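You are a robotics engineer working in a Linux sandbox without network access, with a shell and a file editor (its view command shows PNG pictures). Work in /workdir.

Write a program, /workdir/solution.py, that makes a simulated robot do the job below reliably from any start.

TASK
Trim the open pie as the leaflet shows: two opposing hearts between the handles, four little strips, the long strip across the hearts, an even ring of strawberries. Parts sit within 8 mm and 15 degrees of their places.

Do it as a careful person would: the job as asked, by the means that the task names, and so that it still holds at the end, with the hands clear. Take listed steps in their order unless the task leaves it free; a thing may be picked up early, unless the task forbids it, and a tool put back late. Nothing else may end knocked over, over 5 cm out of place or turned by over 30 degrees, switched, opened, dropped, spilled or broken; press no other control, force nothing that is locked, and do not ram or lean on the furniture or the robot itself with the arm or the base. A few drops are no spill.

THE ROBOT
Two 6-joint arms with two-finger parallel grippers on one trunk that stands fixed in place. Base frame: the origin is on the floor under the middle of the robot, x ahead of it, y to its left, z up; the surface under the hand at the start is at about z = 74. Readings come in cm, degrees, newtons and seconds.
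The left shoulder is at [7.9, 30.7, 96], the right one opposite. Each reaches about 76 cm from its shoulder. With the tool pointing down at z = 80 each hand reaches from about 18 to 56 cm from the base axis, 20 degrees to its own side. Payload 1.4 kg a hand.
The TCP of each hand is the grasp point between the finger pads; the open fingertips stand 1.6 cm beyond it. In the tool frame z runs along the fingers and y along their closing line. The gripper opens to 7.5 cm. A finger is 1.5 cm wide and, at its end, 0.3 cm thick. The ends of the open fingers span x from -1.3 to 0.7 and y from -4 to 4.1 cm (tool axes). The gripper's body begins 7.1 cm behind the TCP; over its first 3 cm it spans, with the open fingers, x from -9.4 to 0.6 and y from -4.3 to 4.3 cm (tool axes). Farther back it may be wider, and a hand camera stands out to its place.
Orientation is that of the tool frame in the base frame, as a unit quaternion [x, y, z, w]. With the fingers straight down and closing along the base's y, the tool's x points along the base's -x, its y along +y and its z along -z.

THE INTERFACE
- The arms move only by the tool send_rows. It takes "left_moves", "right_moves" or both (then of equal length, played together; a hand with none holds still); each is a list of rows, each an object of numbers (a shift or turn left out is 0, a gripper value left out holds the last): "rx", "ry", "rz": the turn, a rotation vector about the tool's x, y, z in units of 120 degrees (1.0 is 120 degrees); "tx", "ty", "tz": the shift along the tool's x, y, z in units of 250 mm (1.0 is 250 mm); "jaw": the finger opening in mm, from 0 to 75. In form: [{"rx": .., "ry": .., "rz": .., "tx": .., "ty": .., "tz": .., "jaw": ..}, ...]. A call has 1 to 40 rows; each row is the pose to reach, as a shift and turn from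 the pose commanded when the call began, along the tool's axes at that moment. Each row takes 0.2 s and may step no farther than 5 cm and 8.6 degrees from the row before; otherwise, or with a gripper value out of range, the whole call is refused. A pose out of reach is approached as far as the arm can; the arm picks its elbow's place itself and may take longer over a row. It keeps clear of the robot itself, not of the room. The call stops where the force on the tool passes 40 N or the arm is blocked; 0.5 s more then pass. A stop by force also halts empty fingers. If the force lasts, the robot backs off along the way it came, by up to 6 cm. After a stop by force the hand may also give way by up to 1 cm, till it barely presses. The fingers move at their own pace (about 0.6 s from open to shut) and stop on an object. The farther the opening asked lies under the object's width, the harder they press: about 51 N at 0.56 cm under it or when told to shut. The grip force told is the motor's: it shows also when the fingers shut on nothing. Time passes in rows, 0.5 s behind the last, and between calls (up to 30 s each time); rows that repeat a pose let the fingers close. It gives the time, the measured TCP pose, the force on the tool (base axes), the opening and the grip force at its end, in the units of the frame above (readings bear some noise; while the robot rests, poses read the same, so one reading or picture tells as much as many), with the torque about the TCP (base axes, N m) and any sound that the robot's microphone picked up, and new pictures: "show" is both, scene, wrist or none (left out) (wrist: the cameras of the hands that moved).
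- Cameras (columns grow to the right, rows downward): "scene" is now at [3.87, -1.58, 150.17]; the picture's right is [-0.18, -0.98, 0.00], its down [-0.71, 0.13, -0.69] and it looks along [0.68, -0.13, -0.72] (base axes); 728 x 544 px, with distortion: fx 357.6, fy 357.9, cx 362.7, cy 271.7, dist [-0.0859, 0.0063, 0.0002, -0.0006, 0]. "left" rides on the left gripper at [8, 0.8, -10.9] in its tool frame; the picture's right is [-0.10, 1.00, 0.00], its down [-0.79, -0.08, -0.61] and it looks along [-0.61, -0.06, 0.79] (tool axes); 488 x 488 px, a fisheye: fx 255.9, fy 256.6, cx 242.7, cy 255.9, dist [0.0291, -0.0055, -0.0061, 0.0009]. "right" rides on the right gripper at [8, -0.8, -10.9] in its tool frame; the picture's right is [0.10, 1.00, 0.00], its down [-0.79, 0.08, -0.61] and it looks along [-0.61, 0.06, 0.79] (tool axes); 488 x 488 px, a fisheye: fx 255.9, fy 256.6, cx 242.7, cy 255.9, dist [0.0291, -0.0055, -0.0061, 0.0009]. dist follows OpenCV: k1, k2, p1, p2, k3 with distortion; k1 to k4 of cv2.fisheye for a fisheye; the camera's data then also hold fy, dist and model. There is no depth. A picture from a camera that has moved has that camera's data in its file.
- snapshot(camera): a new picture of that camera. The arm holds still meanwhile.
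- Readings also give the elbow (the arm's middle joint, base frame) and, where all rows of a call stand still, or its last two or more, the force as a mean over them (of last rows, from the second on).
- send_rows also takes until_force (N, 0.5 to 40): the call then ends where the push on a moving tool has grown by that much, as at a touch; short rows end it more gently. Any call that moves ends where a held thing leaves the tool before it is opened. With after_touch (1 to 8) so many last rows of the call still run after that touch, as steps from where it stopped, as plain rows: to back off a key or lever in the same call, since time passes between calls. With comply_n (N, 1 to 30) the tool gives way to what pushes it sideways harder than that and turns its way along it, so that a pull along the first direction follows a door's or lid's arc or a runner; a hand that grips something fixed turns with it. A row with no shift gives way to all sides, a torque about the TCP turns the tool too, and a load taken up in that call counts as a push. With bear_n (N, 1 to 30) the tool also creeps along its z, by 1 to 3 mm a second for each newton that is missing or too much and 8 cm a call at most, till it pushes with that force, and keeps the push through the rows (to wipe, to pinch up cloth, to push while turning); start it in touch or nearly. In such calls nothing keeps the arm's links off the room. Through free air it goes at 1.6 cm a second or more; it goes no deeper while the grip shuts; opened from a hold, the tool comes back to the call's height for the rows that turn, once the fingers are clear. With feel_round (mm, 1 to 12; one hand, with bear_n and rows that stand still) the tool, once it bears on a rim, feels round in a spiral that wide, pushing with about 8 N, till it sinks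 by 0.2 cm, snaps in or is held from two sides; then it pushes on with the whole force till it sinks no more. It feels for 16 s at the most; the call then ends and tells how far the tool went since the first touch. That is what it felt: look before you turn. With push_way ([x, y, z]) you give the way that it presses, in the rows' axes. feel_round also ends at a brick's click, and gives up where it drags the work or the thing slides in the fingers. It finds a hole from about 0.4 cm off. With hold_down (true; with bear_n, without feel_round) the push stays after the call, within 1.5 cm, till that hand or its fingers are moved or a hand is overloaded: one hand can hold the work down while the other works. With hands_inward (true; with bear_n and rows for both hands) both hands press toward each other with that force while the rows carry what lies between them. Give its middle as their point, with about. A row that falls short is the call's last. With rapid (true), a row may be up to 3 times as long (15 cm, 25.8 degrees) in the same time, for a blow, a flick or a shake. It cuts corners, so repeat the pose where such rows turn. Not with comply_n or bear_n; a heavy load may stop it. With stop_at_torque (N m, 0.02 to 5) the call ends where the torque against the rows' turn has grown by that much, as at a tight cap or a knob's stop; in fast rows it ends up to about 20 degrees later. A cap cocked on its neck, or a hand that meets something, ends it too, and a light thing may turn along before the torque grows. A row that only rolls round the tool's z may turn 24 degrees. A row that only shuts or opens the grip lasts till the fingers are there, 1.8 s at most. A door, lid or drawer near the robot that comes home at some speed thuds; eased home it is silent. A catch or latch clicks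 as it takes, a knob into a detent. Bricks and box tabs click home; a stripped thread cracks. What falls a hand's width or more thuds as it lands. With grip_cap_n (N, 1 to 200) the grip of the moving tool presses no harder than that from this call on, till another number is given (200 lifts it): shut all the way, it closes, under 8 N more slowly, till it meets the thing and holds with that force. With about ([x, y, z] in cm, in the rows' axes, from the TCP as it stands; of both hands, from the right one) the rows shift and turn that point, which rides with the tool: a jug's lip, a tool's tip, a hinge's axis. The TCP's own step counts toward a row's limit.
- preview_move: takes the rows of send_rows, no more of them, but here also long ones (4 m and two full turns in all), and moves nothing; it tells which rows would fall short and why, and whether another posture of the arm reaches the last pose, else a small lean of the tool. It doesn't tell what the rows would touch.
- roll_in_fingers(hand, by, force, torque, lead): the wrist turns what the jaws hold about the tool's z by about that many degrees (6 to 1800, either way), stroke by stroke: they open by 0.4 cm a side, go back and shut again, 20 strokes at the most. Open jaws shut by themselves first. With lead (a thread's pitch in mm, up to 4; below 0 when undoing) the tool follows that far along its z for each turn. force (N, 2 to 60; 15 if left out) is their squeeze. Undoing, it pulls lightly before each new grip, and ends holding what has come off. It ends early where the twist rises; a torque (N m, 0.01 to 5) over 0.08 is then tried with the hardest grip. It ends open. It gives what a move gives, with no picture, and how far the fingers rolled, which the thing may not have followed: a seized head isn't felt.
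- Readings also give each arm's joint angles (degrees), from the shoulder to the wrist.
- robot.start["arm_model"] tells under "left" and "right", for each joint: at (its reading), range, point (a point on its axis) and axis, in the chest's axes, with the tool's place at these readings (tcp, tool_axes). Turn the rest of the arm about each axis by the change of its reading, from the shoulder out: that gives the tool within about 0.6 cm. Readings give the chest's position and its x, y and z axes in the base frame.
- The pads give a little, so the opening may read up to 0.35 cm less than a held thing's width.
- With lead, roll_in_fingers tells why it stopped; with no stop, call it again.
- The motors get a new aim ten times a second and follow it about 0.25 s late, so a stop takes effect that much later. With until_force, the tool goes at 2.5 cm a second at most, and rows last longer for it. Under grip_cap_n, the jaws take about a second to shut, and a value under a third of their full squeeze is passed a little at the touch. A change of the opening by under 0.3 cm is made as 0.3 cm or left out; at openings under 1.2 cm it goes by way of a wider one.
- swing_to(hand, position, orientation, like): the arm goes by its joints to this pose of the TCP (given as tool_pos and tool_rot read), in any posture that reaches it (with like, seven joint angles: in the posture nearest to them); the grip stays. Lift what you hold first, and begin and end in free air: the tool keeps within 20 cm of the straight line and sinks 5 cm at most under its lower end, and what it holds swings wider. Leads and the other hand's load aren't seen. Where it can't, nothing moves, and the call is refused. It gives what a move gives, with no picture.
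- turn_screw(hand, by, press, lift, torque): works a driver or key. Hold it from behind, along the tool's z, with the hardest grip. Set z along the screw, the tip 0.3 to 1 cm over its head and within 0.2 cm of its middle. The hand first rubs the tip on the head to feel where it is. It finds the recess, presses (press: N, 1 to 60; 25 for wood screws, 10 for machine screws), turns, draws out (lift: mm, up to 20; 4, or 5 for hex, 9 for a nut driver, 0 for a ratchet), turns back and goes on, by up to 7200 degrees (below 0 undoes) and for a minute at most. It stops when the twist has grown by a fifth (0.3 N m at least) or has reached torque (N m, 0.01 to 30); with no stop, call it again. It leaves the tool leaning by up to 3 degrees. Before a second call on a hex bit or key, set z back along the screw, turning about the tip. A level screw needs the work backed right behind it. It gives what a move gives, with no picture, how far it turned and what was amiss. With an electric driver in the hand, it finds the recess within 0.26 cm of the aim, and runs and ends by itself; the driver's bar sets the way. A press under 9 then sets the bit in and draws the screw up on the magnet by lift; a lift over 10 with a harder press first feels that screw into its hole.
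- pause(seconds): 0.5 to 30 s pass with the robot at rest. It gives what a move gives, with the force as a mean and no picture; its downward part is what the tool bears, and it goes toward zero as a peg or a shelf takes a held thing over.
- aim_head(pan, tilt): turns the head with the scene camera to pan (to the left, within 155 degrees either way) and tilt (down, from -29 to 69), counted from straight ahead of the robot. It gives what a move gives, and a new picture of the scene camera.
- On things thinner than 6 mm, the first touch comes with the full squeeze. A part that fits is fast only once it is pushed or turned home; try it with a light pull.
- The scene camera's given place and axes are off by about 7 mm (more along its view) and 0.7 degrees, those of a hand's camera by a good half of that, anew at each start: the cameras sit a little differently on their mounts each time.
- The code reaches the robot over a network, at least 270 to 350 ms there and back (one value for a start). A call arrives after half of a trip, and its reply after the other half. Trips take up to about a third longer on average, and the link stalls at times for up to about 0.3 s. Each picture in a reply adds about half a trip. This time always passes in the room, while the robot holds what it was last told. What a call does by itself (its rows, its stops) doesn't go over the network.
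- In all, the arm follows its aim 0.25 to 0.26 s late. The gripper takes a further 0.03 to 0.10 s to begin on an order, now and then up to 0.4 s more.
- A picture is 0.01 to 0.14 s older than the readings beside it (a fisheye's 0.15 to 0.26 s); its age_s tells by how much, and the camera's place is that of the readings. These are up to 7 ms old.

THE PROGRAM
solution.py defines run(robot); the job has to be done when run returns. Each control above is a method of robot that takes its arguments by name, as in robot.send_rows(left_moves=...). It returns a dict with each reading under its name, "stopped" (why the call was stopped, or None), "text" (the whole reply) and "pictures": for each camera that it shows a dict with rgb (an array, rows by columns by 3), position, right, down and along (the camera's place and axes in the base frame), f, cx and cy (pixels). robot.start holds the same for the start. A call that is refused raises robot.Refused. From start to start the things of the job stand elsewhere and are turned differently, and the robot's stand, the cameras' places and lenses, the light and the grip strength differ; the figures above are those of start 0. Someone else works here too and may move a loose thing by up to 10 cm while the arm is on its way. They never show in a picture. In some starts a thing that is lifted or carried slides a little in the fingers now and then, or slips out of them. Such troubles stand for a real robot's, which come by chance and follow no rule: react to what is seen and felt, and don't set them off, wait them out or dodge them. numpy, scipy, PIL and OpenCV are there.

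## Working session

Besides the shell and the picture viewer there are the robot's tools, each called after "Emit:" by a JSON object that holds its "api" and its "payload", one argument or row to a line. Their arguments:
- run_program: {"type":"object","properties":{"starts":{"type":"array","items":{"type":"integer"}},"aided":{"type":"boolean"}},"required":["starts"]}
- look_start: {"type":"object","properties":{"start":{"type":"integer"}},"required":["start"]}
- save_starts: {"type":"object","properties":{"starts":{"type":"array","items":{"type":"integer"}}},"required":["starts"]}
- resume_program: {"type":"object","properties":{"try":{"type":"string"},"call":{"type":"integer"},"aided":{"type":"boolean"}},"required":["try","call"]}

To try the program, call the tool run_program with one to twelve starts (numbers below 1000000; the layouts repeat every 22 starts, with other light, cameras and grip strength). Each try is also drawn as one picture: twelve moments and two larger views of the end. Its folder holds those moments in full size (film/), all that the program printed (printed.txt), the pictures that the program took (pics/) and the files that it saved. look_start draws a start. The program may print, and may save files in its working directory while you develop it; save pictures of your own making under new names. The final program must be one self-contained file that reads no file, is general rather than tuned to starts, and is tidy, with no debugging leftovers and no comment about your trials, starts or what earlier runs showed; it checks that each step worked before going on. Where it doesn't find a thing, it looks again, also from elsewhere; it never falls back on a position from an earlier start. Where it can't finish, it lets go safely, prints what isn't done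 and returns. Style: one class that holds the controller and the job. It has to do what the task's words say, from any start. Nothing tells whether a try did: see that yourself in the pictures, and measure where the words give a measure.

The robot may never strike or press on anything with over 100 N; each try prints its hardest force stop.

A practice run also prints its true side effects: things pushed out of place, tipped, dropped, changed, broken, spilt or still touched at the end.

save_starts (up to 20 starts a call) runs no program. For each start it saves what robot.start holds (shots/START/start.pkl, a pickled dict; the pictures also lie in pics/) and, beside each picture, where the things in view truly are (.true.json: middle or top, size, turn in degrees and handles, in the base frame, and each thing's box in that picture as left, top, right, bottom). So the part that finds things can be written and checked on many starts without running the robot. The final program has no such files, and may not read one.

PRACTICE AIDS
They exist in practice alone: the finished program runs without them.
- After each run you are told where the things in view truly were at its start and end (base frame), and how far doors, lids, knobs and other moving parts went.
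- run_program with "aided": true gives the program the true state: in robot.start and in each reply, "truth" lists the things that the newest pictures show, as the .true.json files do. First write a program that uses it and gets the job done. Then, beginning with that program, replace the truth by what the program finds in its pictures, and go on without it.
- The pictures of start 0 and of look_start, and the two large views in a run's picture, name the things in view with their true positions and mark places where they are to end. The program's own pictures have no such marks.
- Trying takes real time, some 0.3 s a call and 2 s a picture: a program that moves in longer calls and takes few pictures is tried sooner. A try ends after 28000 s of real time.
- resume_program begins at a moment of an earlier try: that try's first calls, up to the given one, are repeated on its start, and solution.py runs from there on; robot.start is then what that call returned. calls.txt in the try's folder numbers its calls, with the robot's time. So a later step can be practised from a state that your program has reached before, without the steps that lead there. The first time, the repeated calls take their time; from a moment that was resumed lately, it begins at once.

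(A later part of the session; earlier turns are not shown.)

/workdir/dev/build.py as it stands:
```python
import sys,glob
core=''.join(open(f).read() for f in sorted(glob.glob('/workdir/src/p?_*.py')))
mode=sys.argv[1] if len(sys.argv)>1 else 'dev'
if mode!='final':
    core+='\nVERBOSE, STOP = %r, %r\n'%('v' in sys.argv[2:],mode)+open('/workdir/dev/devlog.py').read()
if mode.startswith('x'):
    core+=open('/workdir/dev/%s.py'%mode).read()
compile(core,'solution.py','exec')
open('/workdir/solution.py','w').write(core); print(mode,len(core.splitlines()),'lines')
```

Emit:
{"api": "run_program", "payload": {
  "starts": [200,201,202,203,204,205,206,207,208,209,210,211]
}}

```text
start 200: the program ran to its end; ended at 1072 s after 407 calls; force stops 0; side effects: none; picture: runs/050_start200/film.png
truly, at the start (base frame, cm): thick pastry heart middle [54.9, 43.0, 75.2], turned -112.0 degrees; thick pastry heart middle [51.2, 35.6, 75.2], turned -98.0 degrees; little pastry strip middle [46.0, 48.5, 75.2], turned -20.0 degrees; little pastry strip middle [44.7, 44.0, 75.2], turned -12.0 degrees; little pastry strip middle [43.4, 39.4, 75.2], turned -20.0 degrees; little pastry strip middle [42.0, 34.9, 75.2], turned -12.0 degrees; long pastry strip middle [44.1, 29.1, 75.2], turned -14.0 degrees; hulled strawberry middle [70.2, -23.6, 75.7], turned 51.0 degrees; hulled strawberry middle [58.3, -16.9, 76.5], turned -105.0 degrees; hulled strawberry middle [44.3, -8.1, 75.7], turned 87.0 degrees; hulled strawberry middle [39.7, -28.5, 75.7], turned 177.0 degrees; hulled strawberry middle [72.0, -18.4, 75.7], turned -178.0 degrees; hulled strawberry middle [57.5, -47.7, 75.7], turned 7.0 degrees; hulled strawberry middle [43.3, -38.9, 75.7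], turned -131.0 degrees; hulled strawberry middle [33.4, -22.1, 75.7], turned 68.0 degrees; hulled strawberry middle [50.3, -17.1, 76.5], turned 162.0 degrees
truly, at the end (base frame, cm): thick pastry heart middle [59.9, 7.9, 78.7], turned -89.0 degrees; thick pastry heart middle [59.9, 2.1, 78.7], turned 90.0 degrees; little pastry strip middle [55.1, 2.1, 78.7], turned -61.0 degrees; little pastry strip middle [54.9, 7.7, 78.7], turned -119.0 degrees; little pastry strip middle [64.6, 2.2, 78.7], turned -119.0 degrees; little pastry strip middle [64.7, 7.7, 78.7], turned -61.0 degrees; long pastry strip middle [60.0, 5.0, 79.5], turned -90.0 degrees; hulled strawberry middle [51.5, 7.6, 80.0], turned 51.0 degrees; hulled strawberry middle [68.2, 2.2, 80.0], turned -104.0 degrees; hulled strawberry middle [59.9, -3.9, 80.0], turned 117.0 degrees; hulled strawberry middle [59.8, 13.9, 80.0], turned -93.0 degrees; hulled strawberry middle [51.6, 2.3, 80.0], turned -164.0 degrees; hulled strawberry middle [54.6, -2.3, 80.0], turned 51.0 degrees; hulled strawberry middle [54.6, 12.2, 80.0], turned -86.0 degrees; hulled strawberry middle [68.5, 7.8, 80.0], turned 114.0 degrees; hulled strawberry middle [65.0, -2.3, 80.0], turned 149.0 degrees
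The pie is trimmed.

start 201: the program ran to its end; ended at 1082 s after 411 calls; force stops 0; side effects: none; picture: runs/050_start201/film.png
truly, at the start (base frame, cm): thick pastry heart middle [57.8, 35.4, 75.2], turned -117.0 degrees; thick pastry heart middle [55.0, 27.5, 75.2], turned -101.0 degrees; little pastry strip middle [50.5, 40.6, 75.2], turned -23.0 degrees; little pastry strip middle [48.9, 36.2, 75.2], turned -15.0 degrees; little pastry strip middle [47.4, 31.7, 75.2], turned -23.0 degrees; little pastry strip middle [45.8, 27.3, 75.2], turned -15.0 degrees; long pastry strip middle [45.5, 20.7, 75.2], turned 133.0 degrees; hulled strawberry middle [52.1, -44.5, 76.5], turned -139.0 degrees; hulled strawberry middle [71.8, -39.6, 75.7], turned 129.0 degrees; hulled strawberry middle [64.5, -40.4, 76.5], turned -166.0 degrees; hulled strawberry middle [72.3, -29.7, 75.7], turned -141.0 degrees; hulled strawberry middle [28.1, -29.7, 75.7], turned -14.0 degrees; hulled strawberry middle [49.7, -51.3, 75.7], turned -38.0 degrees; hulled strawberry middle [38.8, -46.8, 75.7], turned -65.0 degrees; hulled strawberry middle [61.2, -33.6, 76.5], turned -80.0 degrees; hulled strawberry middle [35.5, -38.4, 75.7], turned -142.0 degrees
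truly, at the end (base frame, cm): thick pastry heart middle [59.8, -7.7, 78.7], turned 91.0 degrees; thick pastry heart middle [59.8, -2.1, 78.7], turned -89.0 degrees; little pastry strip middle [55.0, -2.3, 78.7], turned -118.0 degrees; little pastry strip middle [55.0, -7.8, 78.7], turned 120.0 degrees; little pastry strip middle [64.7, -7.4, 78.7], turned -118.0 degrees; little pastry strip middle [64.7, -2.2, 78.7], turned -60.0 degrees; long pastry strip middle [59.7, -4.9, 79.5], turned 91.0 degrees; hulled strawberry middle [68.5, -7.6, 80.0], turned -138.0 degrees; hulled strawberry middle [51.2, -2.4, 80.0], turned 130.0 degrees; hulled strawberry middle [54.8, -12.3, 80.0], turned -120.0 degrees; hulled strawberry middle [54.7, 2.2, 80.0], turned -170.0 degrees; hulled strawberry middle [59.9, -14.0, 80.0], turned -104.0 degrees; hulled strawberry middle [59.8, 3.9, 80.0], turned 7.0 degrees; hulled strawberry middle [64.8, 2.6, 80.0], turned -5.0 degrees; hulled strawberry middle [68.4, -1.8, 80.0], turned -18.0 degrees; hulled strawberry middle [65.3, -12.1, 80.0], turned 159.0 degrees
Trouble: stopped in row 6 (right hand): the arm was blocked (hand on something outside); the commanded pose is now the measured one
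The pie is trimmed.

start 202: the program ran to its end; ended at 1286 s after 480 calls; force stops 0; side effects: none; picture: runs/050_start202/film.png
truly, at the start (base frame, cm): thick pastry heart middle [63.2, 25.5, 75.2], turned -111.0 degrees; thick pastry heart middle [62.4, 15.6, 75.2], turned 71.0 degrees; little pastry strip middle [55.3, 29.9, 75.2], turned -17.0 degrees; little pastry strip middle [54.3, 25.3, 75.2], turned -9.0 degrees; little pastry strip middle [53.2, 20.7, 75.2], turned -17.0 degrees; little pastry strip middle [52.2, 16.1, 75.2], turned -9.0 degrees; long pastry strip middle [54.6, 10.5, 75.2], turned -11.0 degrees; hulled strawberry middle [51.2, -57.4, 76.5], turned 70.0 degrees; hulled strawberry middle [71.4, -38.2, 75.7], turned -154.0 degrees; hulled strawberry middle [43.8, -51.9, 75.2], turned -111.0 degrees; hulled strawberry middle [38.5, -65.3, 75.7], turned -141.0 degrees; hulled strawberry middle [58.8, -49.2, 76.5], turned -29.0 degrees; hulled strawberry middle [76.6, -40.5, 75.7], turned 167.0 degrees; hulled strawberry middle [43.9, -19.8, 75.7], turned 120.0 degrees; hulled strawberry middle [64.0, -64.2, 75.7], turned -142.0 degrees; hulled strawberry middle [36.9, -46.4, 75.7], turned 12.0 degrees
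truly, at the end (base frame, cm): thick pastry heart middle [60.4, -12.4, 78.7], turned -88.0 degrees; thick pastry heart middle [60.3, -18.3, 78.7], turned 89.0 degrees; little pastry strip middle [55.5, -12.3, 78.7], turned -120.0 degrees; little pastry strip middle [55.3, -17.8, 78.7], turned -62.0 degrees; little pastry strip middle [65.1, -18.0, 78.7], turned -121.0 degrees; little pastry strip middle [65.2, -12.6, 78.7], turned -62.0 degrees; long pastry strip middle [60.1, -15.1, 79.5], turned -91.0 degrees; hulled strawberry middle [60.5, -6.1, 80.0], turned 38.0 degrees; hulled strawberry middle [55.0, -7.8, 80.0], turned -172.0 degrees; hulled strawberry middle [52.0, -12.2, 80.0], turned 58.0 degrees; hulled strawberry middle [65.6, -7.9, 80.0], turned -8.0 degrees; hulled strawberry middle [59.9, -24.0, 80.0], turned 44.0 degrees; hulled strawberry middle [52.0, -18.0, 80.0], turned -118.0 degrees; hulled strawberry middle [65.4, -22.5, 80.0], turned 28.0 degrees; hulled strawberry middle [54.9, -22.1, 80.0], turned -68.0 degrees; hulled strawberry middle [68.8, -18.2, 80.0], turned -3.0 degrees
Trouble: a berry is not where it was
The pie is trimmed.

start 203: the program ran to its end; ended at 918 s after 341 calls; force stops 0; side effects: none; picture: runs/050_start203/film.png
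truly, at the start (base frame, cm): thick pastry heart middle [48.6, 7.5, 75.2], turned 11.0 degrees; thick pastry heart middle [44.6, -1.0, 75.2], turned 46.0 degrees; little pastry strip middle [39.4, 11.7, 75.2], turned -13.0 degrees; little pastry strip middle [38.7, 7.1, 75.2], turned -5.0 degrees; little pastry strip middle [37.9, 2.4, 75.2], turned -13.0 degrees; little pastry strip middle [37.1, -2.2, 75.2], turned -5.0 degrees; long pastry strip middle [38.7, -9.4, 75.2], turned -13.0 degrees; hulled strawberry middle [55.0, -69.5, 76.5], turned -40.0 degrees; hulled strawberry middle [64.1, -60.5, 75.7], turned 109.0 degrees; hulled strawberry middle [26.5, -46.2, 75.7], turned -25.0 degrees; hulled strawberry middle [44.4, -78.7, 75.7], turned 143.0 degrees; hulled strawberry middle [64.6, -77.1, 75.7], turned -73.0 degrees; hulled strawberry middle [73.1, -50.6, 75.7], turned -103.0 degrees; hulled strawberry middle [24.8, -59.4, 75.7], turned 127.0 degrees; hulled strawberry middle [56.2, -60.9, 76.5], turned -114.0 degrees; hulled strawberry middle [37.7, -39.3, 75.7], turned 112.0 degrees
truly, at the end (base frame, cm): thick pastry heart middle [56.1, -27.1, 78.7], turned -88.0 degrees; thick pastry heart middle [55.8, -32.9, 78.7], turned 90.0 degrees; little pastry strip middle [51.1, -27.2, 78.7], turned -119.0 degrees; little pastry strip middle [51.0, -32.8, 78.7], turned -61.0 degrees; little pastry strip middle [60.7, -27.3, 78.7], turned -61.0 degrees; little pastry strip middle [60.8, -32.7, 78.7], turned -119.0 degrees; long pastry strip middle [55.9, -30.1, 79.5], turned -89.0 degrees; hulled strawberry middle [50.8, -37.3, 80.0], turned 19.0 degrees; hulled strawberry middle [50.8, -22.8, 80.0], turned 108.0 degrees; hulled strawberry middle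 [55.4, -38.9, 80.0], turned -102.0 degrees; hulled strawberry middle [55.9, -21.3, 80.0], turned 129.0 degrees; hulled strawberry middle [47.7, -33.0, 80.0], turned -65.0 degrees; hulled strawberry middle [47.3, -27.3, 80.0], turned -135.0 degrees; hulled strawberry middle [61.6, -22.8, 80.0], turned -158.0 degrees; hulled strawberry middle [64.6, -32.8, 80.0], turned -98.0 degrees; hulled strawberry middle [64.3, -27.2, 80.0], turned 173.0 degrees
Trouble: a berry did not come nearer
The pie is trimmed.

start 204: the program ran to its end; ended at 1120 s after 408 calls; force stops 0; side effects: none; picture: runs/050_start204/film.png
truly, at the start (base frame, cm): thick pastry heart middle [57.4, 37.6, 75.2], turned -157.0 degrees; thick pastry heart middle [58.3, 28.4, 75.2], turned -87.0 degrees; little pastry strip middle [50.6, 39.9, 75.2], turned -9.0 degrees; little pastry strip middle [50.2, 35.2, 75.2], turned -1.0 degrees; little pastry strip middle [48.2, 32.1, 75.2], turned 0.0 degrees; little pastry strip middle [49.4, 25.9, 75.2], turned -1.0 degrees; long pastry strip middle [52.6, 20.6, 75.2], turned -3.0 degrees; hulled strawberry middle [53.9, -52.8, 75.7], turned 118.0 degrees; hulled strawberry middle [30.2, -37.5, 75.7], turned 61.0 degrees; hulled strawberry middle [32.5, -18.3, 75.7], turned -9.0 degrees; hulled strawberry middle [52.4, -42.4, 76.5], turned 147.0 degrees; hulled strawberry middle [76.8, -32.5, 75.7], turned -138.0 degrees; hulled strawberry middle [77.5, -26.8, 75.7], turned -138.0 degrees; hulled strawberry middle [65.1, -27.6, 76.5], turned -54.0 degrees; hulled strawberry middle [39.9, -19.5, 75.7], turned -160.0 degrees; hulled strawberry middle [71.1, -36.5, 75.7], turned 151.0 degrees
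truly, at the end (base frame, cm): thick pastry heart middle [60.1, -8.1, 78.7], turned 92.0 degrees; thick pastry heart middle [60.0, -2.4, 78.7], turned -86.0 degrees; little pastry strip middle [64.8, -2.4, 78.7], turned -60.0 degrees; little pastry strip middle [55.2, -2.6, 78.7], turned -118.0 degrees; little pastry strip middle [55.2, -8.2, 78.7], turned -60.0 degrees; little pastry strip middle [64.9, -7.9, 78.7], turned 62.0 degrees; long pastry strip middle [60.0, -5.3, 79.5], turned -88.0 degrees; hulled strawberry middle [54.9, -12.4, 80.0], turned 179.0 degrees; hulled strawberry middle [65.5, -12.4, 80.0], turned 3.0 degrees; hulled strawberry middle [60.3, -14.2, 80.0], turned -22.0 degrees; hulled strawberry middle [65.2, 2.1, 80.0], turned 165.0 degrees; hulled strawberry middle [50.9, -2.5, 80.0], turned -152.0 degrees; hulled strawberry middle [51.4, -8.3, 80.0], turned -150.0 degrees; hulled strawberry middle [68.5, -2.3, 80.0], turned -68.0 degrees; hulled strawberry middle [68.8, -7.7, 80.0], turned -174.0 degrees; hulled strawberry middle [54.6, 1.8, 80.0], turned 123.0 degrees
The pie is trimmed.

start 205: the program ran to its end; ended at 1162 s after 453 calls; force stops 0; side effects: none; picture: runs/050_start205/film.png
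truly, at the start (base frame, cm): thick pastry heart middle [57.1, 29.7, 75.2], turned -47.0 degrees; thick pastry heart middle [54.3, 22.6, 75.2], turned -88.0 degrees; little pastry strip middle [46.9, 34.4, 75.2], turned -10.0 degrees; little pastry strip middle [46.4, 29.7, 75.2], turned -2.0 degrees; little pastry strip middle [44.6, 25.4, 75.2], turned 141.0 degrees; little pastry strip middle [45.3, 20.4, 75.2], turned -2.0 degrees; long pastry strip middle [48.4, 15.0, 75.2], turned -4.0 degrees; hulled strawberry middle [67.3, -51.7, 75.7], turned 14.0 degrees; hulled strawberry middle [77.7, -37.9, 75.7], turned -135.0 degrees; hulled strawberry middle [32.0, -52.6, 75.7], turned 6.0 degrees; hulled strawberry middle [74.4, -29.2, 75.7], turned 15.0 degrees; hulled strawberry middle [41.2, -51.6, 75.7], turned -8.0 degrees; hulled strawberry middle [57.6, -61.3, 75.7], turned -56.0 degrees; hulled strawberry middle [58.5, -30.0, 76.5], turned 92.0 degrees; hulled strawberry middle [49.4, -49.9, 76.5], turned 47.0 degrees; hulled strawberry middle [54.1, -35.7, 76.5], turned -156.0 degrees
truly, at the end (base frame, cm): thick pastry heart middle [60.0, -6.9, 78.7], turned -85.0 degrees; thick pastry heart middle [59.9, -12.8, 78.7], turned 93.0 degrees; little pastry strip middle [54.9, -7.2, 78.7], turned -117.0 degrees; little pastry strip middle [55.1, -12.7, 78.7], turned -58.0 degrees; little pastry strip middle [64.6, -12.4, 78.7], turned 63.0 degrees; little pastry strip middle [64.4, -6.9, 78.7], turned -58.0 degrees; long pastry strip middle [59.7, -9.8, 79.5], turned -86.0 degrees; hulled strawberry middle [53.8, -2.7, 80.0], turned 2.0 degrees; hulled strawberry middle [51.0, -7.5, 80.0], turned -144.0 degrees; hulled strawberry middle [60.3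, -18.8, 80.0], turned -38.0 degrees; hulled strawberry middle [51.5, -13.2, 80.0], turned -12.0 degrees; hulled strawberry middle [59.2, -0.6, 80.0], turned 145.0 degrees; hulled strawberry middle [54.9, -17.2, 80.0], turned 8.0 degrees; hulled strawberry middle [68.3, -6.5, 80.0], turned 155.0 degrees; hulled strawberry middle [64.7, -2.1, 80.0], turned 169.0 degrees; hulled strawberry middle [68.7, -12.1, 80.0], turned -167.0 degrees
Trouble: the fingers did not get a heart properly
The pie is trimmed.

start 206: the program ran to its end; ended at 764 s after 287 calls; force stops 0; side effects: none; picture: runs/050_start206/film.png
truly, at the start (base frame, cm): thick pastry heart middle [43.6, 2.8, 75.2], turned -124.0 degrees; thick pastry heart middle [39.9, -4.7, 75.2], turned -108.0 degrees; little pastry strip middle [37.6, 9.9, 75.2], turned -103.0 degrees; little pastry strip middle [34.8, 4.6, 75.2], turned -22.0 degrees; little pastry strip middle [32.8, 0.4, 75.2], turned -30.0 degrees; little pastry strip middle [30.7, -3.8, 75.2], turned -22.0 degrees; long pastry strip middle [31.8, -9.9, 75.2], turned -24.0 degrees; hulled strawberry middle [34.7, -44.8, 75.7], turned 77.0 degrees; hulled strawberry middle [33.6, -80.8, 75.7], turned 85.0 degrees; hulled strawberry middle [55.4, -54.4, 76.5], turned -61.0 degrees; hulled strawberry middle [26.7, -59.6, 75.7], turned -106.0 degrees; hulled strawberry middle [28.2, -34.6, 75.7], turned 51.0 degrees; hulled strawberry middle [61.2, -58.8, 75.7], turned 133.0 degrees; hulled strawberry middle [53.6, -74.5, 76.5], turned -28.0 degrees; hulled strawberry middle [28.8, -66.3, 75.7], turned 119.0 degrees; hulled strawberry middle [39.2, -57.8, 76.5], turned -96.0 degrees
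truly, at the end (base frame, cm): thick pastry heart middle [51.0, -32.2, 78.7], turned -90.0 degrees; thick pastry heart middle [50.9, -37.9, 78.7], turned 90.0 degrees; little pastry strip middle [46.1, -32.2, 78.7], turned -117.0 degrees; little pastry strip middle [46.0, -37.8, 78.7], turned -61.0 degrees; little pastry strip middle [55.8, -32.3, 78.7], turned -61.0 degrees; little pastry strip middle [55.8, -37.6, 78.7], turned -118.0 degrees; long pastry strip middle [50.8, -34.8, 79.5], turned -90.0 degrees; hulled strawberry middle [56.3, -42.5, 80.0], turned 32.0 degrees; hulled strawberry middle [45.8, -42.1, 80.0], turned 175.0 degrees; hulled strawberry middle [59.3, -32.4, 80.0], turned -59.0 degrees; hulled strawberry middle [56.2, -27.6, 80.0], turned 45.0 degrees; hulled strawberry middle [51.0, -25.9, 80.0], turned -144.0 degrees; hulled strawberry middle [45.8, -27.9, 80.0], turned 134.0 degrees; hulled strawberry middle [42.6, -32.3, 80.0], turned 0.0 degrees; hulled strawberry middle [51.0, -44.2, 80.0], turned 75.0 degrees; hulled strawberry middle [59.6, -37.8, 80.0], turned -65.0 degrees
The pie is trimmed.

start 207: the program ran to its end; ended at 1335 s after 509 calls; force stops 0; side effects: none; picture: runs/050_start207/film.png
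truly, at the start (base frame, cm): thick pastry heart middle [62.0, 24.7, 75.2], turned -44.0 degrees; thick pastry heart middle [60.8, 15.6, 75.2], turned -79.0 degrees; little pastry strip middle [51.5, 25.9, 75.2], turned -1.0 degrees; little pastry strip middle [51.8, 21.3, 75.2], turned 7.0 degrees; little pastry strip middle [52.1, 16.6, 75.2], turned -1.0 degrees; little pastry strip middle [52.4, 11.9, 75.2], turned 7.0 degrees; long pastry strip middle [56.3, 7.1, 75.2], turned 5.0 degrees; hulled strawberry middle [51.6, -46.4, 76.5], turned -52.0 degrees; hulled strawberry middle [40.9, -40.5, 75.7], turned -170.0 degrees; hulled strawberry middle [38.1, -20.7, 75.7], turned 27.0 degrees; hulled strawberry middle [71.2, -55.3, 75.7], turned 48.0 degrees; hulled strawberry middle [79.3, -40.0, 75.7], turned -17.0 degrees; hulled strawberry middle [40.9, -29.6, 75.7], turned -18.0 degrees; hulled strawberry middle [61.3, -56.4, 76.5], turned -58.0 degrees; hulled strawberry middle [37.6, -58.4, 75.7], turned -76.0 degrees; hulled strawberry middle [43.5, -51.6, 75.2], turned -84.0 degrees
truly, at the end (base frame, cm): thick pastry heart middle [59.7, -17.8, 78.7], turned 91.0 degrees; thick pastry heart middle [59.9, -12.0, 78.7], turned -86.0 degrees; little pastry strip middle [54.9, -12.3, 78.7], turned 62.0 degrees; little pastry strip middle [55.0, -17.7, 78.7], turned -60.0 degrees; little pastry strip middle [64.6, -12.1, 78.7], turned -60.0 degrees; little pastry strip middle [64.8, -17.5, 78.7], turned 62.0 degrees; long pastry strip middle [59.8, -14.7, 79.5], turned -89.0 degrees; hulled strawberry middle [65.0, -7.4, 80.0], turned 24.0 degrees; hulled strawberry middle [68.5, -17.5, 80.0], turned -169.0 degrees; hulled strawberry middle [68.3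, -11.8, 80.0], turned 74.0 degrees; hulled strawberry middle [51.2, -12.2, 80.0], turned 157.0 degrees; hulled strawberry middle [51.1, -17.9, 80.0], turned -30.0 degrees; hulled strawberry middle [65.2, -22.2, 80.0], turned -91.0 degrees; hulled strawberry middle [54.7, -22.4, 80.0], turned 3.0 degrees; hulled strawberry middle [60.0, -24.0, 80.0], turned -104.0 degrees; hulled strawberry middle [54.3, -7.7, 80.0], turned 150.0 degrees
The pie is trimmed.

start 208: the program ran to its end; ended at 1759 s after 656 calls; force stops 0; side effects: none; picture: runs/050_start208/film.png
truly, at the start (base frame, cm): thick pastry heart middle [55.4, 30.2, 75.2], turned -78.0 degrees; thick pastry heart middle [58.4, 22.4, 75.2], turned -62.0 degrees; little pastry strip middle [44.6, 30.6, 75.2], turned -54.0 degrees; little pastry strip middle [46.2, 25.2, 75.2], turned -75.0 degrees; little pastry strip middle [49.7, 20.8, 75.2], turned 16.0 degrees; little pastry strip middle [51.4, 16.3, 75.2], turned 24.0 degrees; long pastry strip middle [56.5, 12.9, 75.2], turned 22.0 degrees; hulled strawberry middle [75.5, -51.5, 75.7], turned 89.0 degrees; hulled strawberry middle [59.7, -60.2, 75.7], turned -48.0 degrees; hulled strawberry middle [78.3, -35.3, 75.7], turned 171.0 degrees; hulled strawberry middle [44.2, -39.7, 75.7], turned 23.0 degrees; hulled strawberry middle [43.9, -47.0, 75.7], turned 147.0 degrees; hulled strawberry middle [49.8, -6.4, 75.7], turned 87.0 degrees; hulled strawberry middle [65.5, -32.2, 76.5], turned 72.0 degrees; hulled strawberry middle [39.3, -21.3, 75.7], turned 168.0 degrees; hulled strawberry middle [46.7, -14.3, 75.7], turned 18.0 degrees
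truly, at the end (base frame, cm): thick pastry heart middle [64.7, -13.4, 78.7], turned 87.0 degrees; thick pastry heart middle [65.1, -7.8, 78.7], turned -94.0 degrees; little pastry strip middle [59.9, -13.1, 78.7], turned 115.0 degrees; little pastry strip middle [60.3, -7.5, 78.7], turned -122.0 degrees; little pastry strip middle [69.5, -13.7, 78.7], turned 57.0 degrees; little pastry strip middle [69.8, -8.3, 78.7], turned -65.0 degrees; long pastry strip middle [64.8, -10.9, 79.5], turned -94.0 degrees; hulled strawberry middle [56.3, -12.8, 80.0], turned 161.0 degrees; hulled strawberry middle [60.1, -3.0, 80.0], turned -52.0 degrees; hulled strawberry middle [56.3, -7.3, 80.0], turned 154.0 degrees; hulled strawberry middle [70.6, -3.6, 80.0], turned 124.0 degrees; hulled strawberry middle [65.4, -1.5, 80.0], turned -68.0 degrees; hulled strawberry middle [69.6, -18.3, 80.0], turned -141.0 degrees; hulled strawberry middle [64.3, -19.6, 80.0], turned 111.0 degrees; hulled strawberry middle [73.4, -14.1, 80.0], turned 103.0 degrees; hulled strawberry middle [73.6, -8.7, 80.0], turned 13.0 degrees
Trouble: stopped in row 7 (left hand): the arm was blocked (hand on something outside); the commanded pose is now the measured one
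Trouble: stopped in row 7 (left hand): the arm was blocked (hand on something outside); the commanded pose is now the measured one
The pie is trimmed.

start 209: the program ran to its end; ended at 1405 s after 535 calls; force stops 0; side effects: none; picture: runs/050_start209/film.png
truly, at the start (base frame, cm): thick pastry heart middle [54.9, 36.0, 75.2], turned -93.0 degrees; thick pastry heart middle [55.7, 27.7, 75.2], turned -77.0 degrees; little pastry strip middle [46.1, 37.7, 75.2], turned 1.0 degrees; little pastry strip middle [46.5, 33.1, 75.2], turned 9.0 degrees; little pastry strip middle [46.9, 28.4, 75.2], turned 1.0 degrees; little pastry strip middle [47.3, 23.7, 75.2], turned 9.0 degrees; long pastry strip middle [51.4, 19.0, 75.2], turned 7.0 degrees; hulled strawberry middle [39.1, -42.9, 75.7], turned -18.0 degrees; hulled strawberry middle [77.0, -25.7, 75.7], turned -34.0 degrees; hulled strawberry middle [54.9, -35.2, 76.5], turned 167.0 degrees; hulled strawberry middle [69.7, -52.0, 75.2], turned 163.0 degrees; hulled strawberry middle [66.8, -32.5, 76.5], turned 36.0 degrees; hulled strawberry middle [55.5, -25.5, 76.5], turned -131.0 degrees; hulled strawberry middle [47.0, -40.6, 75.7], turned 65.0 degrees; hulled strawberry middle [78.6, -32.0, 75.7], turned 24.0 degrees; hulled strawberry middle [59.1, -53.1, 75.7], turned 180.0 degrees
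truly, at the end (base frame, cm): thick pastry heart middle [64.8, -8.5, 78.7], turned 88.0 degrees; thick pastry heart middle [65.1, -2.6, 78.7], turned -92.0 degrees; little pastry strip middle [60.0, -8.0, 78.7], turned 117.0 degrees; little pastry strip middle [60.3, -2.5, 78.7], turned 59.0 degrees; little pastry strip middle [69.5, -8.5, 78.7], turned -121.0 degrees; little pastry strip middle [69.9, -3.1, 78.7], turned 118.0 degrees; long pastry strip middle [64.9, -5.5, 79.5], turned -92.0 degrees; hulled strawberry middle [65.2, 3.6, 80.0], turned 41.0 degrees; hulled strawberry middle [59.4, -12.4, 80.0], turned 27.0 degrees; hulled strawberry middle [73.2, -8.6, 80.0], turned -136.0 degrees; hulled strawberry middle [56.4, -2.5, 80.0], turned 25.0 degrees; hulled strawberry middle [59.9, 1.8, 80.0], turned 4.0 degrees; hulled strawberry middle [73.5, -3.0, 80.0], turned -133.0 degrees; hulled strawberry middle [69.8, -13.1, 80.0], turned 1.0 degrees; hulled strawberry middle [56.4, -7.8, 80.0], turned 142.0 degrees; hulled strawberry middle [64.4, -14.5, 80.0], turned -108.0 degrees
The pie is trimmed.

start 210: the program ran to its end; ended at 1231 s after 464 calls; force stops 0; side effects: none; picture: runs/050_start210/film.png
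truly, at the start (base frame, cm): thick pastry heart middle [52.5, 33.5, 75.2], turned -122.0 degrees; thick pastry heart middle [49.1, 25.9, 75.2], turned -106.0 degrees; little pastry strip middle [48.1, 40.2, 75.2], turned -60.0 degrees; little pastry strip middle [43.7, 35.1, 75.2], turned -20.0 degrees; little pastry strip middle [41.8, 30.8, 75.2], turned -28.0 degrees; little pastry strip middle [39.9, 26.5, 75.2], turned -20.0 degrees; long pastry strip middle [41.1, 20.5, 75.2], turned -22.0 degrees; hulled strawberry middle [68.9, -47.6, 76.5], turned 151.0 degrees; hulled strawberry middle [65.9, -56.5, 75.2], turned -165.0 degrees; hulled strawberry middle [39.8, -19.0, 75.7], turned -18.0 degrees; hulled strawberry middle [67.4, -25.0, 75.7], turned -125.0 degrees; hulled strawberry middle [58.7, -28.5, 76.5], turned 166.0 degrees; hulled strawberry middle [35.2, -51.1, 75.7], turned 21.0 degrees; hulled strawberry middle [64.3, -43.5, 76.5], turned -96.0 degrees; hulled strawberry middle [49.4, -53.6, 75.2], turned -82.0 degrees; hulled strawberry middle [44.1, -46.4, 75.7], turned -2.0 degrees
truly, at the end (base frame, cm): thick pastry heart middle [59.5, -8.0, 78.7], turned 90.0 degrees; thick pastry heart middle [59.8, -2.3, 78.7], turned -89.0 degrees; little pastry strip middle [54.9, -7.8, 78.7], turned 121.0 degrees; little pastry strip middle [54.8, -2.5, 78.7], turned -118.0 degrees; little pastry strip middle [64.5, -7.9, 78.7], turned -118.0 degrees; little pastry strip middle [64.5, -2.5, 78.7], turned -61.0 degrees; long pastry strip middle [59.7, -5.2, 79.5], turned -90.0 degrees; hulled strawberry middle [54.3, 2.1, 80.0], turned -105.0 degrees; hulled strawberry middle [51.2, -7.8, 80.0], turned 4.0 degrees; hulled strawberry middle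 [64.9, 2.0, 80.0], turned 134.0 degrees; hulled strawberry middle [59.6, -14.0, 80.0], turned -96.0 degrees; hulled strawberry middle [68.3, -7.9, 80.0], turned -150.0 degrees; hulled strawberry middle [59.7, 3.9, 80.0], turned 169.0 degrees; hulled strawberry middle [54.5, -12.4, 80.0], turned -69.0 degrees; hulled strawberry middle [51.3, -2.5, 80.0], turned -151.0 degrees; hulled strawberry middle [64.8, -12.4, 80.0], turned -62.0 degrees
Trouble: a berry is not where it was
The pie is trimmed.

start 211: the program ran to its end; ended at 1305 s after 482 calls; force stops 0; side effects: none; picture: runs/050_start211/film.png
truly, at the start (base frame, cm): thick pastry heart middle [57.5, 39.9, 75.2], turned -94.0 degrees; thick pastry heart middle [58.1, 31.5, 75.2], turned -78.0 degrees; little pastry strip middle [48.7, 41.8, 75.2], turned 0.0 degrees; little pastry strip middle [49.0, 37.1, 75.2], turned 8.0 degrees; little pastry strip middle [49.3, 32.4, 75.2], turned 0.0 degrees; little pastry strip middle [49.7, 27.7, 75.2], turned 8.0 degrees; long pastry strip middle [53.6, 22.9, 75.2], turned 6.0 degrees; hulled strawberry middle [34.3, -21.3, 75.7], turned 87.0 degrees; hulled strawberry middle [65.0, -53.4, 75.7], turned 149.0 degrees; hulled strawberry middle [60.0, -41.8, 76.5], turned -128.0 degrees; hulled strawberry middle [40.7, -38.0, 75.7], turned -84.0 degrees; hulled strawberry middle [45.9, 4.7, 75.7], turned -76.0 degrees; hulled strawberry middle [47.3, -30.0, 75.7], turned 91.0 degrees; hulled strawberry middle [72.5, -25.8, 76.5], turned 141.0 degrees; hulled strawberry middle [67.6, -32.8, 76.5], turned 159.0 degrees; hulled strawberry middle [47.6, -3.3, 75.7], turned -52.0 degrees
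truly, at the end (base frame, cm): thick pastry heart middle [64.9, 2.8, 78.7], turned -88.0 degrees; thick pastry heart middle [64.8, -2.9, 78.7], turned 92.0 degrees; little pastry strip middle [59.8, 2.6, 78.7], turned -117.0 degrees; little pastry strip middle [60.1, -3.0, 78.7], turned 121.0 degrees; little pastry strip middle [69.4, 2.7, 78.7], turned -59.0 degrees; little pastry strip middle [69.5, -2.5, 78.7], turned 63.0 degrees; long pastry strip middle [64.7, 0.1, 79.5], turned -88.0 degrees; hulled strawberry middle [73.3, 3.1, 80.0], turned 133.0 degrees; hulled strawberry middle [56.7, -2.9, 80.0], turned -179.0 degrees; hulled strawberry middle [64.6, 9.2, 80.0], turned -96.0 degrees; hulled strawberry middle [65.2, -8.7, 80.0], turned -8.0 degrees; hulled strawberry middle [69.9, 7.5, 80.0], turned 32.0 degrees; hulled strawberry middle [73.5, -2.2, 80.0], turned 108.0 degrees; hulled strawberry middle [56.3, 2.5, 80.0], turned 128.0 degrees; hulled strawberry middle [59.4, 7.0, 80.0], turned 132.0 degrees; hulled strawberry middle [70.4, -7.0, 80.0], turned -66.0 degrees
Trouble: a heart is not where it was
The pie is trimmed.
```

```bash
cd /workdir && ls runs/050_start200 runs/050_start200/film && ls runs/050_start200/pics | tail -5 && cat runs/050_start200/printed.txt | head && ls tmp/*.py | tr '\n' ' ' && python dev/build.py final && md5sum solution.py runs/050_start200/*.py 2>/dev/null
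```

```text
runs/050_start200:
calls.txt
film
film.png
pics
printed.txt
solution.py

runs/050_start200/film:
00_0s.png
01_48s.png
02_96s.png
03_145s.png
04_205s.png
05_273s.png
06_372s.png
07_512s.png
08_712s.png
09_835s.png
10_977s.png
11_1072s.png
453_scene.png
455_left.json
455_left.png
456_left.json
456_left.png
The pie is trimmed.
tmp/a.py tmp/bias.py tmp/cl1.py tmp/cl2.py tmp/d65.py tmp/d65b.py tmp/e.py tmp/e1.py tmp/e2.py tmp/e3.py tmp/e4.py tmp/el.py tmp/gr.py tmp/hk.py tmp/ly1.py tmp/ly2.py tmp/nr.py tmp/r53.py tmp/sol_029.py tmp/unseen.py tmp/v53.py final 1685 lines
83f9d0a922a8f8961a35756544975f54  solution.py
83f9d0a922a8f8961a35756544975f54  runs/050_start200/solution.py
```

View /workdir/runs/050_start208/film.png

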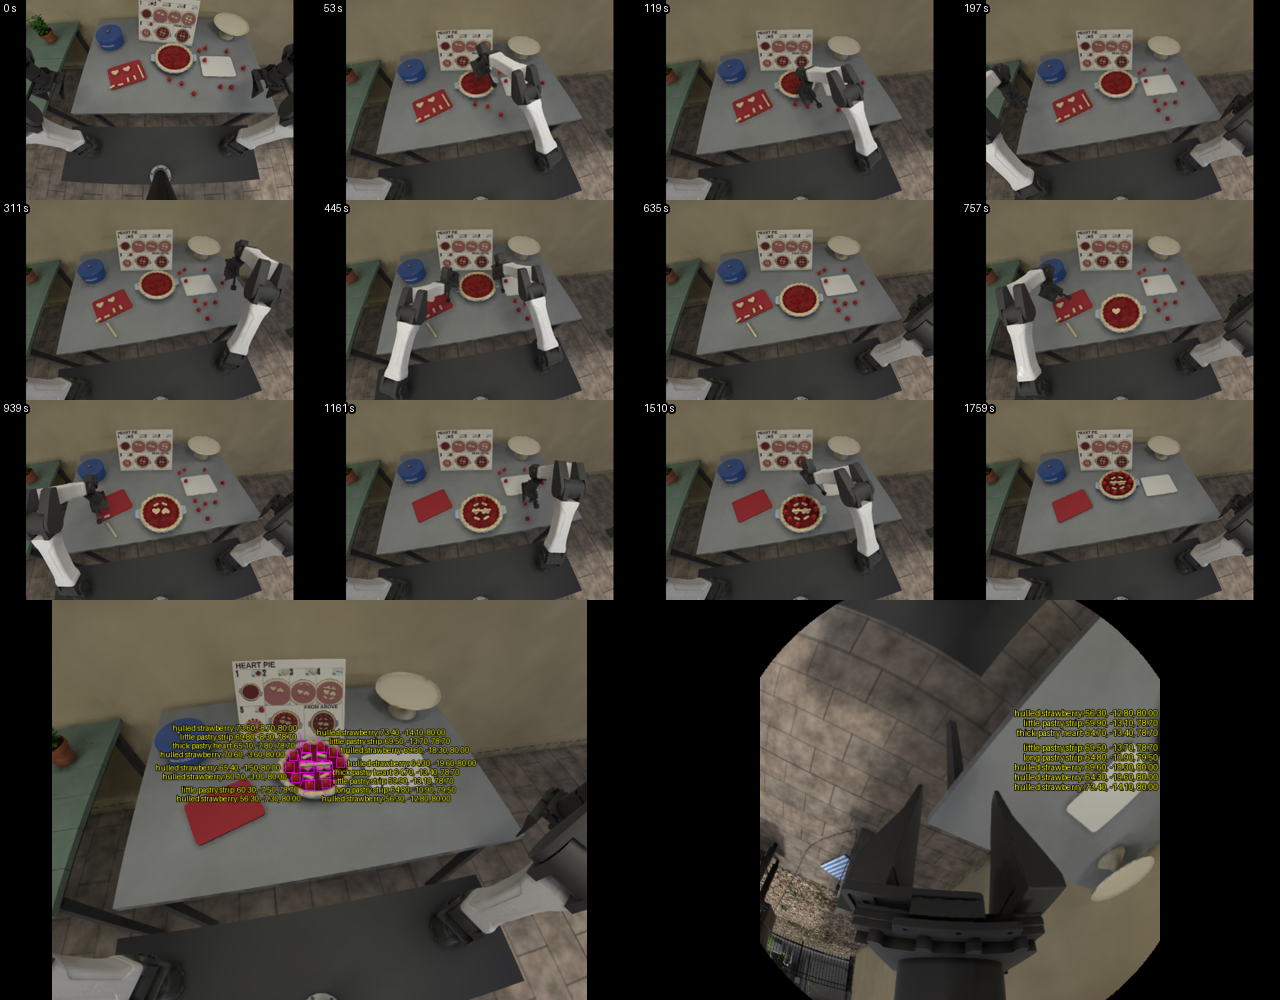

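```bash
cd /workdir && cat > tmp/chk050.py <<'EOF'
import numpy as np
# hearts(2), little(4), long(1): x,y,yaw ; berries(9): x,y
D={
200:("59.9 7.9 -89 59.9 2.1 90 55.1 2.1 -61 54.9 7.7 -119 64.6 2.2 -119 64.7 7.7 -61 60.0 5.0 -90","51.5 7.6 68.2 2.2 59.9 -3.9 59.8 13.9 51.6 2.3 54.6 -2.3 54.6 12.2 68.5 7.8 65.0 -2.3"),
201:("59.8 -7.7 91 59.8 -2.1 -89 55.0 -2.3 -118 55.0 -7.8 120 64.7 -7.4 -118 64.7 -2.2 -60 59.7 -4.9 91","68.5 -7.6 51.2 -2.4 54.8 -12.3 54.7 2.2 59.9 -14.0 59.8 3.9 64.8 2.6 68.4 -1.8 65.3 -12.1"),
202:("60.4 -12.4 -88 60.3 -18.3 89 55.5 -12.3 -120 55.3 -17.8 -62 65.1 -18.0 -121 65.2 -12.6 -62 60.1 -15.1 -91","60.5 -6.1 55.0 -7.8 52.0 -12.2 65.6 -7.9 59.9 -24.0 52.0 -18.0 65.4 -22.5 54.9 -22.1 68.8 -18.2"),
203:("56.1 -27.1 -88 55.8 -32.9 90 51.1 -27.2 -119 51.0 -32.8 -61 60.7 -27.3 -61 60.8 -32.7 -119 55.9 -30.1 -89","50.8 -37.3 50.8 -22.8 55.4 -38.9 55.9 -21.3 47.7 -33.0 47.3 -27.3 61.6 -22.8 64.6 -32.8 64.3 -27.2"),
204:("60.1 -8.1 92 60.0 -2.4 -86 64.8 -2.4 -60 55.2 -2.6 -118 55.2 -8.2 -60 64.9 -7.9 62 60.0 -5.3 -88","54.9 -12.4 65.5 -12.4 60.3 -14.2 65.2 2.1 50.9 -2.5 51.4 -8.3 68.5 -2.3 68.8 -7.7 54.6 1.8"),
205:("60.0 -6.9 -85 59.9 -12.8 93 54.9 -7.2 -117 55.1 -12.7 -58 64.6 -12.4 63 64.4 -6.9 -58 59.7 -9.8 -86","53.8 -2.7 51.0 -7.5 60.3 -18.8 51.5 -13.2 59.2 -0.6 54.9 -17.2 68.3 -6.5 64.7 -2.1 68.7 -12.1"),
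206:("51.0 -32.2 -90 50.9 -37.9 90 46.1 -32.2 -117 46.0 -37.8 -61 55.8 -32.3 -61 55.8 -37.6 -118 50.8 -34.8 -90","56.3 -42.5 45.8 -42.1 59.3 -32.4 56.2 -27.6 51.0 -25.9 45.8 -27.9 42.6 -32.3 51.0 -44.2 59.6 -37.8"),
207:("59.7 -17.8 91 59.9 -12.0 -86 54.9 -12.3 62 55.0 -17.7 -60 64.6 -12.1 -60 64.8 -17.5 62 59.8 -14.7 -89","65.0 -7.4 68.5 -17.5 68.3 -11.8 51.2 -12.2 51.1 -17.9 65.2 -22.2 54.7 -22.4 60.0 -24.0 54.3 -7.7"),
208:("64.7 -13.4 87 65.1 -7.8 -94 59.9 -13.1 115 60.3 -7.5 -122 69.5 -13.7 57 69.8 -8.3 -65 64.8 -10.9 -94","56.3 -12.8 60.1 -3.0 56.3 -7.3 70.6 -3.6 65.4 -1.5 69.6 -18.3 64.3 -19.6 73.4 -14.1 73.6 -8.7"),
209:("64.8 -8.5 88 65.1 -2.6 -92 60.0 -8.0 117 60.3 -2.5 59 69.5 -8.5 -121 69.9 -3.1 118 64.9 -5.5 -92","65.2 3.6 59.4 -12.4 73.2 -8.6 56.4 -2.5 59.9 1.8 73.5 -3.0 69.8 -13.1 56.4 -7.8 64.4 -14.5"),
210:("59.5 -8.0 90 59.8 -2.3 -89 54.9 -7.8 121 54.8 -2.5 -118 64.5 -7.9 -118 64.5 -2.5 -61 59.7 -5.2 -90","54.3 2.1 51.2 -7.8 64.9 2.0 59.6 -14.0 68.3 -7.9 59.7 3.9 54.5 -12.4 51.3 -2.5 64.8 -12.4"),
211:("64.9 2.8 -88 64.8 -2.9 92 59.8 2.6 -117 60.1 -3.0 121 69.4 2.7 -59 69.5 -2.5 63 64.7 0.1 -88","73.3 3.1 56.7 -2.9 64.6 9.2 65.2 -8.7 69.9 7.5 73.5 -2.2 56.3 2.5 59.4 7.0 70.4 -7.0"),
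}
from scipy.optimize import least_squares
des=[(-2.9,0,0),(2.9,0,180)]+[(2.75*u,4.87*v,-29*u*v) for u in(-1,1) for v in(-1,1)]+[(0,0,0)]+[(9*np.cos(a),9*np.sin(a),0) for a in np.arange(10)*np.pi/5]
des=np.array(des,float)
for s,(a,b) in D.items():
    a=np.array(a.split(),float).reshape(-1,3); b=np.array(b.split(),float).reshape(-1,2)
    P=np.vstack([a[:,:2],b])
    def place(p):
        c,sn=np.cos(np.radians(p[2])),np.sin(np.radians(p[2])); return des[:,:2]@np.array([[c,sn],[-sn,c]])+p[:2]
    p=np.r_[a[6,:2],-90.]; idx=np.argmin(np.linalg.norm(P[:,None]-place(p),axis=-1),1)
    p=least_squares(lambda p:(P-place(p)[idx]).ravel(),p).x
    e=np.linalg.norm(P-place(p)[idx],axis=1)
    ang=[((a[i,2]-p[2]-des[idx[i],2])+m/2)%m-m/2 for i,m in enumerate([360,360]+[180]*5)]
    miss=[i for i in range(17) if i not in idx]
    print(s,'fit',p.round(1),'distinct',len(set(idx)),'max pastry %.2f berry %.2f ang %.1f'%(e[:7].max(),e[7:].max(),np.abs(ang).max()),'unlisted place',place(p)[miss].round(1))
EOF
python tmp/chk050.py
cat > tmp/mont.py <<'EOF'
import sys,glob,json,cv2,numpy as np
run=sys.argv[1]; tiles=[]
for d in sorted(glob.glob(f'runs/{run}_start*')):
    f=sorted((p for p in glob.glob(d+'/pics/*.png') if 'scene' not in p),key=lambda p:int(p.split('/')[-1].split('_')[0]))[-1]
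    im=cv2.imread(f); b,g,r=[im[...,k].astype(int) for k in range(3)]
    m=((r>1.8*g)&(r>1.8*b)&(r>45)).astype(np.uint8); m=cv2.morphologyEx(m,cv2.MORPH_CLOSE,np.ones((15,15),np.uint8))
    n,l,st,c=cv2.connectedComponentsWithStats(m); k=1+np.argmax([st[i,4]/(1+np.hypot(*(c[i]-[244,200]))/60) for i in range(1,n)])
    x,y=c[k]; t=cv2.getRectSubPix(im,(250,200),(float(x),float(y))); t=cv2.resize(t,(450,360),interpolation=cv2.INTER_CUBIC)
    cv2.putText(t,d[-3:],(5,22),0,0.8,(0,255,255),2); tiles.append(t)
cv2.imwrite(f'tmp/mont_{run}.png',np.vstack([np.hstack(tiles[i:i+4]) for i in range(0,12,4)]))
EOF
python tmp/mont.py 050
```

```text
200 fit [ 59.9   5.  -89.9] distinct 16 max pastry 0.16 berry 0.30 ang 0.9 unlisted place [[65.2 12.3]]
201 fit [ 59.8  -4.9 -88.8] distinct 16 max pastry 0.19 berry 0.29 ang 0.2 unlisted place [[51.3 -7.9]]
202 fit [ 60.3 -15.2 -91.1] distinct 16 max pastry 0.24 berry 0.39 ang 3.1 unlisted place [[ 68.9 -12.6]]
203 fit [ 55.9 -30.1 -90.2] distinct 16 max pastry 0.15 berry 0.52 ang 2.2 unlisted place [[ 61.2 -37.4]]
204 fit [ 60.   -5.2 -88.6] distinct 16 max pastry 0.13 berry 0.51 ang 2.6 unlisted place [[59.8  3.8]]
205 fit [ 59.8  -9.8 -86.8] distinct 16 max pastry 0.37 berry 0.32 ang 1.8 unlisted place [[ 65.5 -16.7]]
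206 fit [ 51. -35. -90.] distinct 16 max pastry 0.27 berry 0.28 ang 2.0 unlisted place [[ 42.4 -37.8]]
207 fit [ 59.8 -14.9 -88.8] distinct 16 max pastry 0.19 berry 0.21 ang 2.8 unlisted place [[59.6 -5.9]]
208 fit [ 64.9 -10.7 -93.9] distinct 16 max pastry 0.25 berry 0.23 ang 0.9 unlisted place [[ 59.1 -17.6]]
209 fit [ 64.9  -5.5 -92.5] distinct 16 max pastry 0.16 berry 0.21 ang 1.5 unlisted place [[70.5  1.5]]
210 fit [ 59.7  -5.2 -90.1] distinct 16 max pastry 0.18 berry 0.23 ang 2.1 unlisted place [[68.2 -2.4]]
211 fit [ 64.8   0.1 -88. ] distinct 16 max pastry 0.35 berry 0.34 ang 0.0 unlisted place [[59.8 -7.4]]
```

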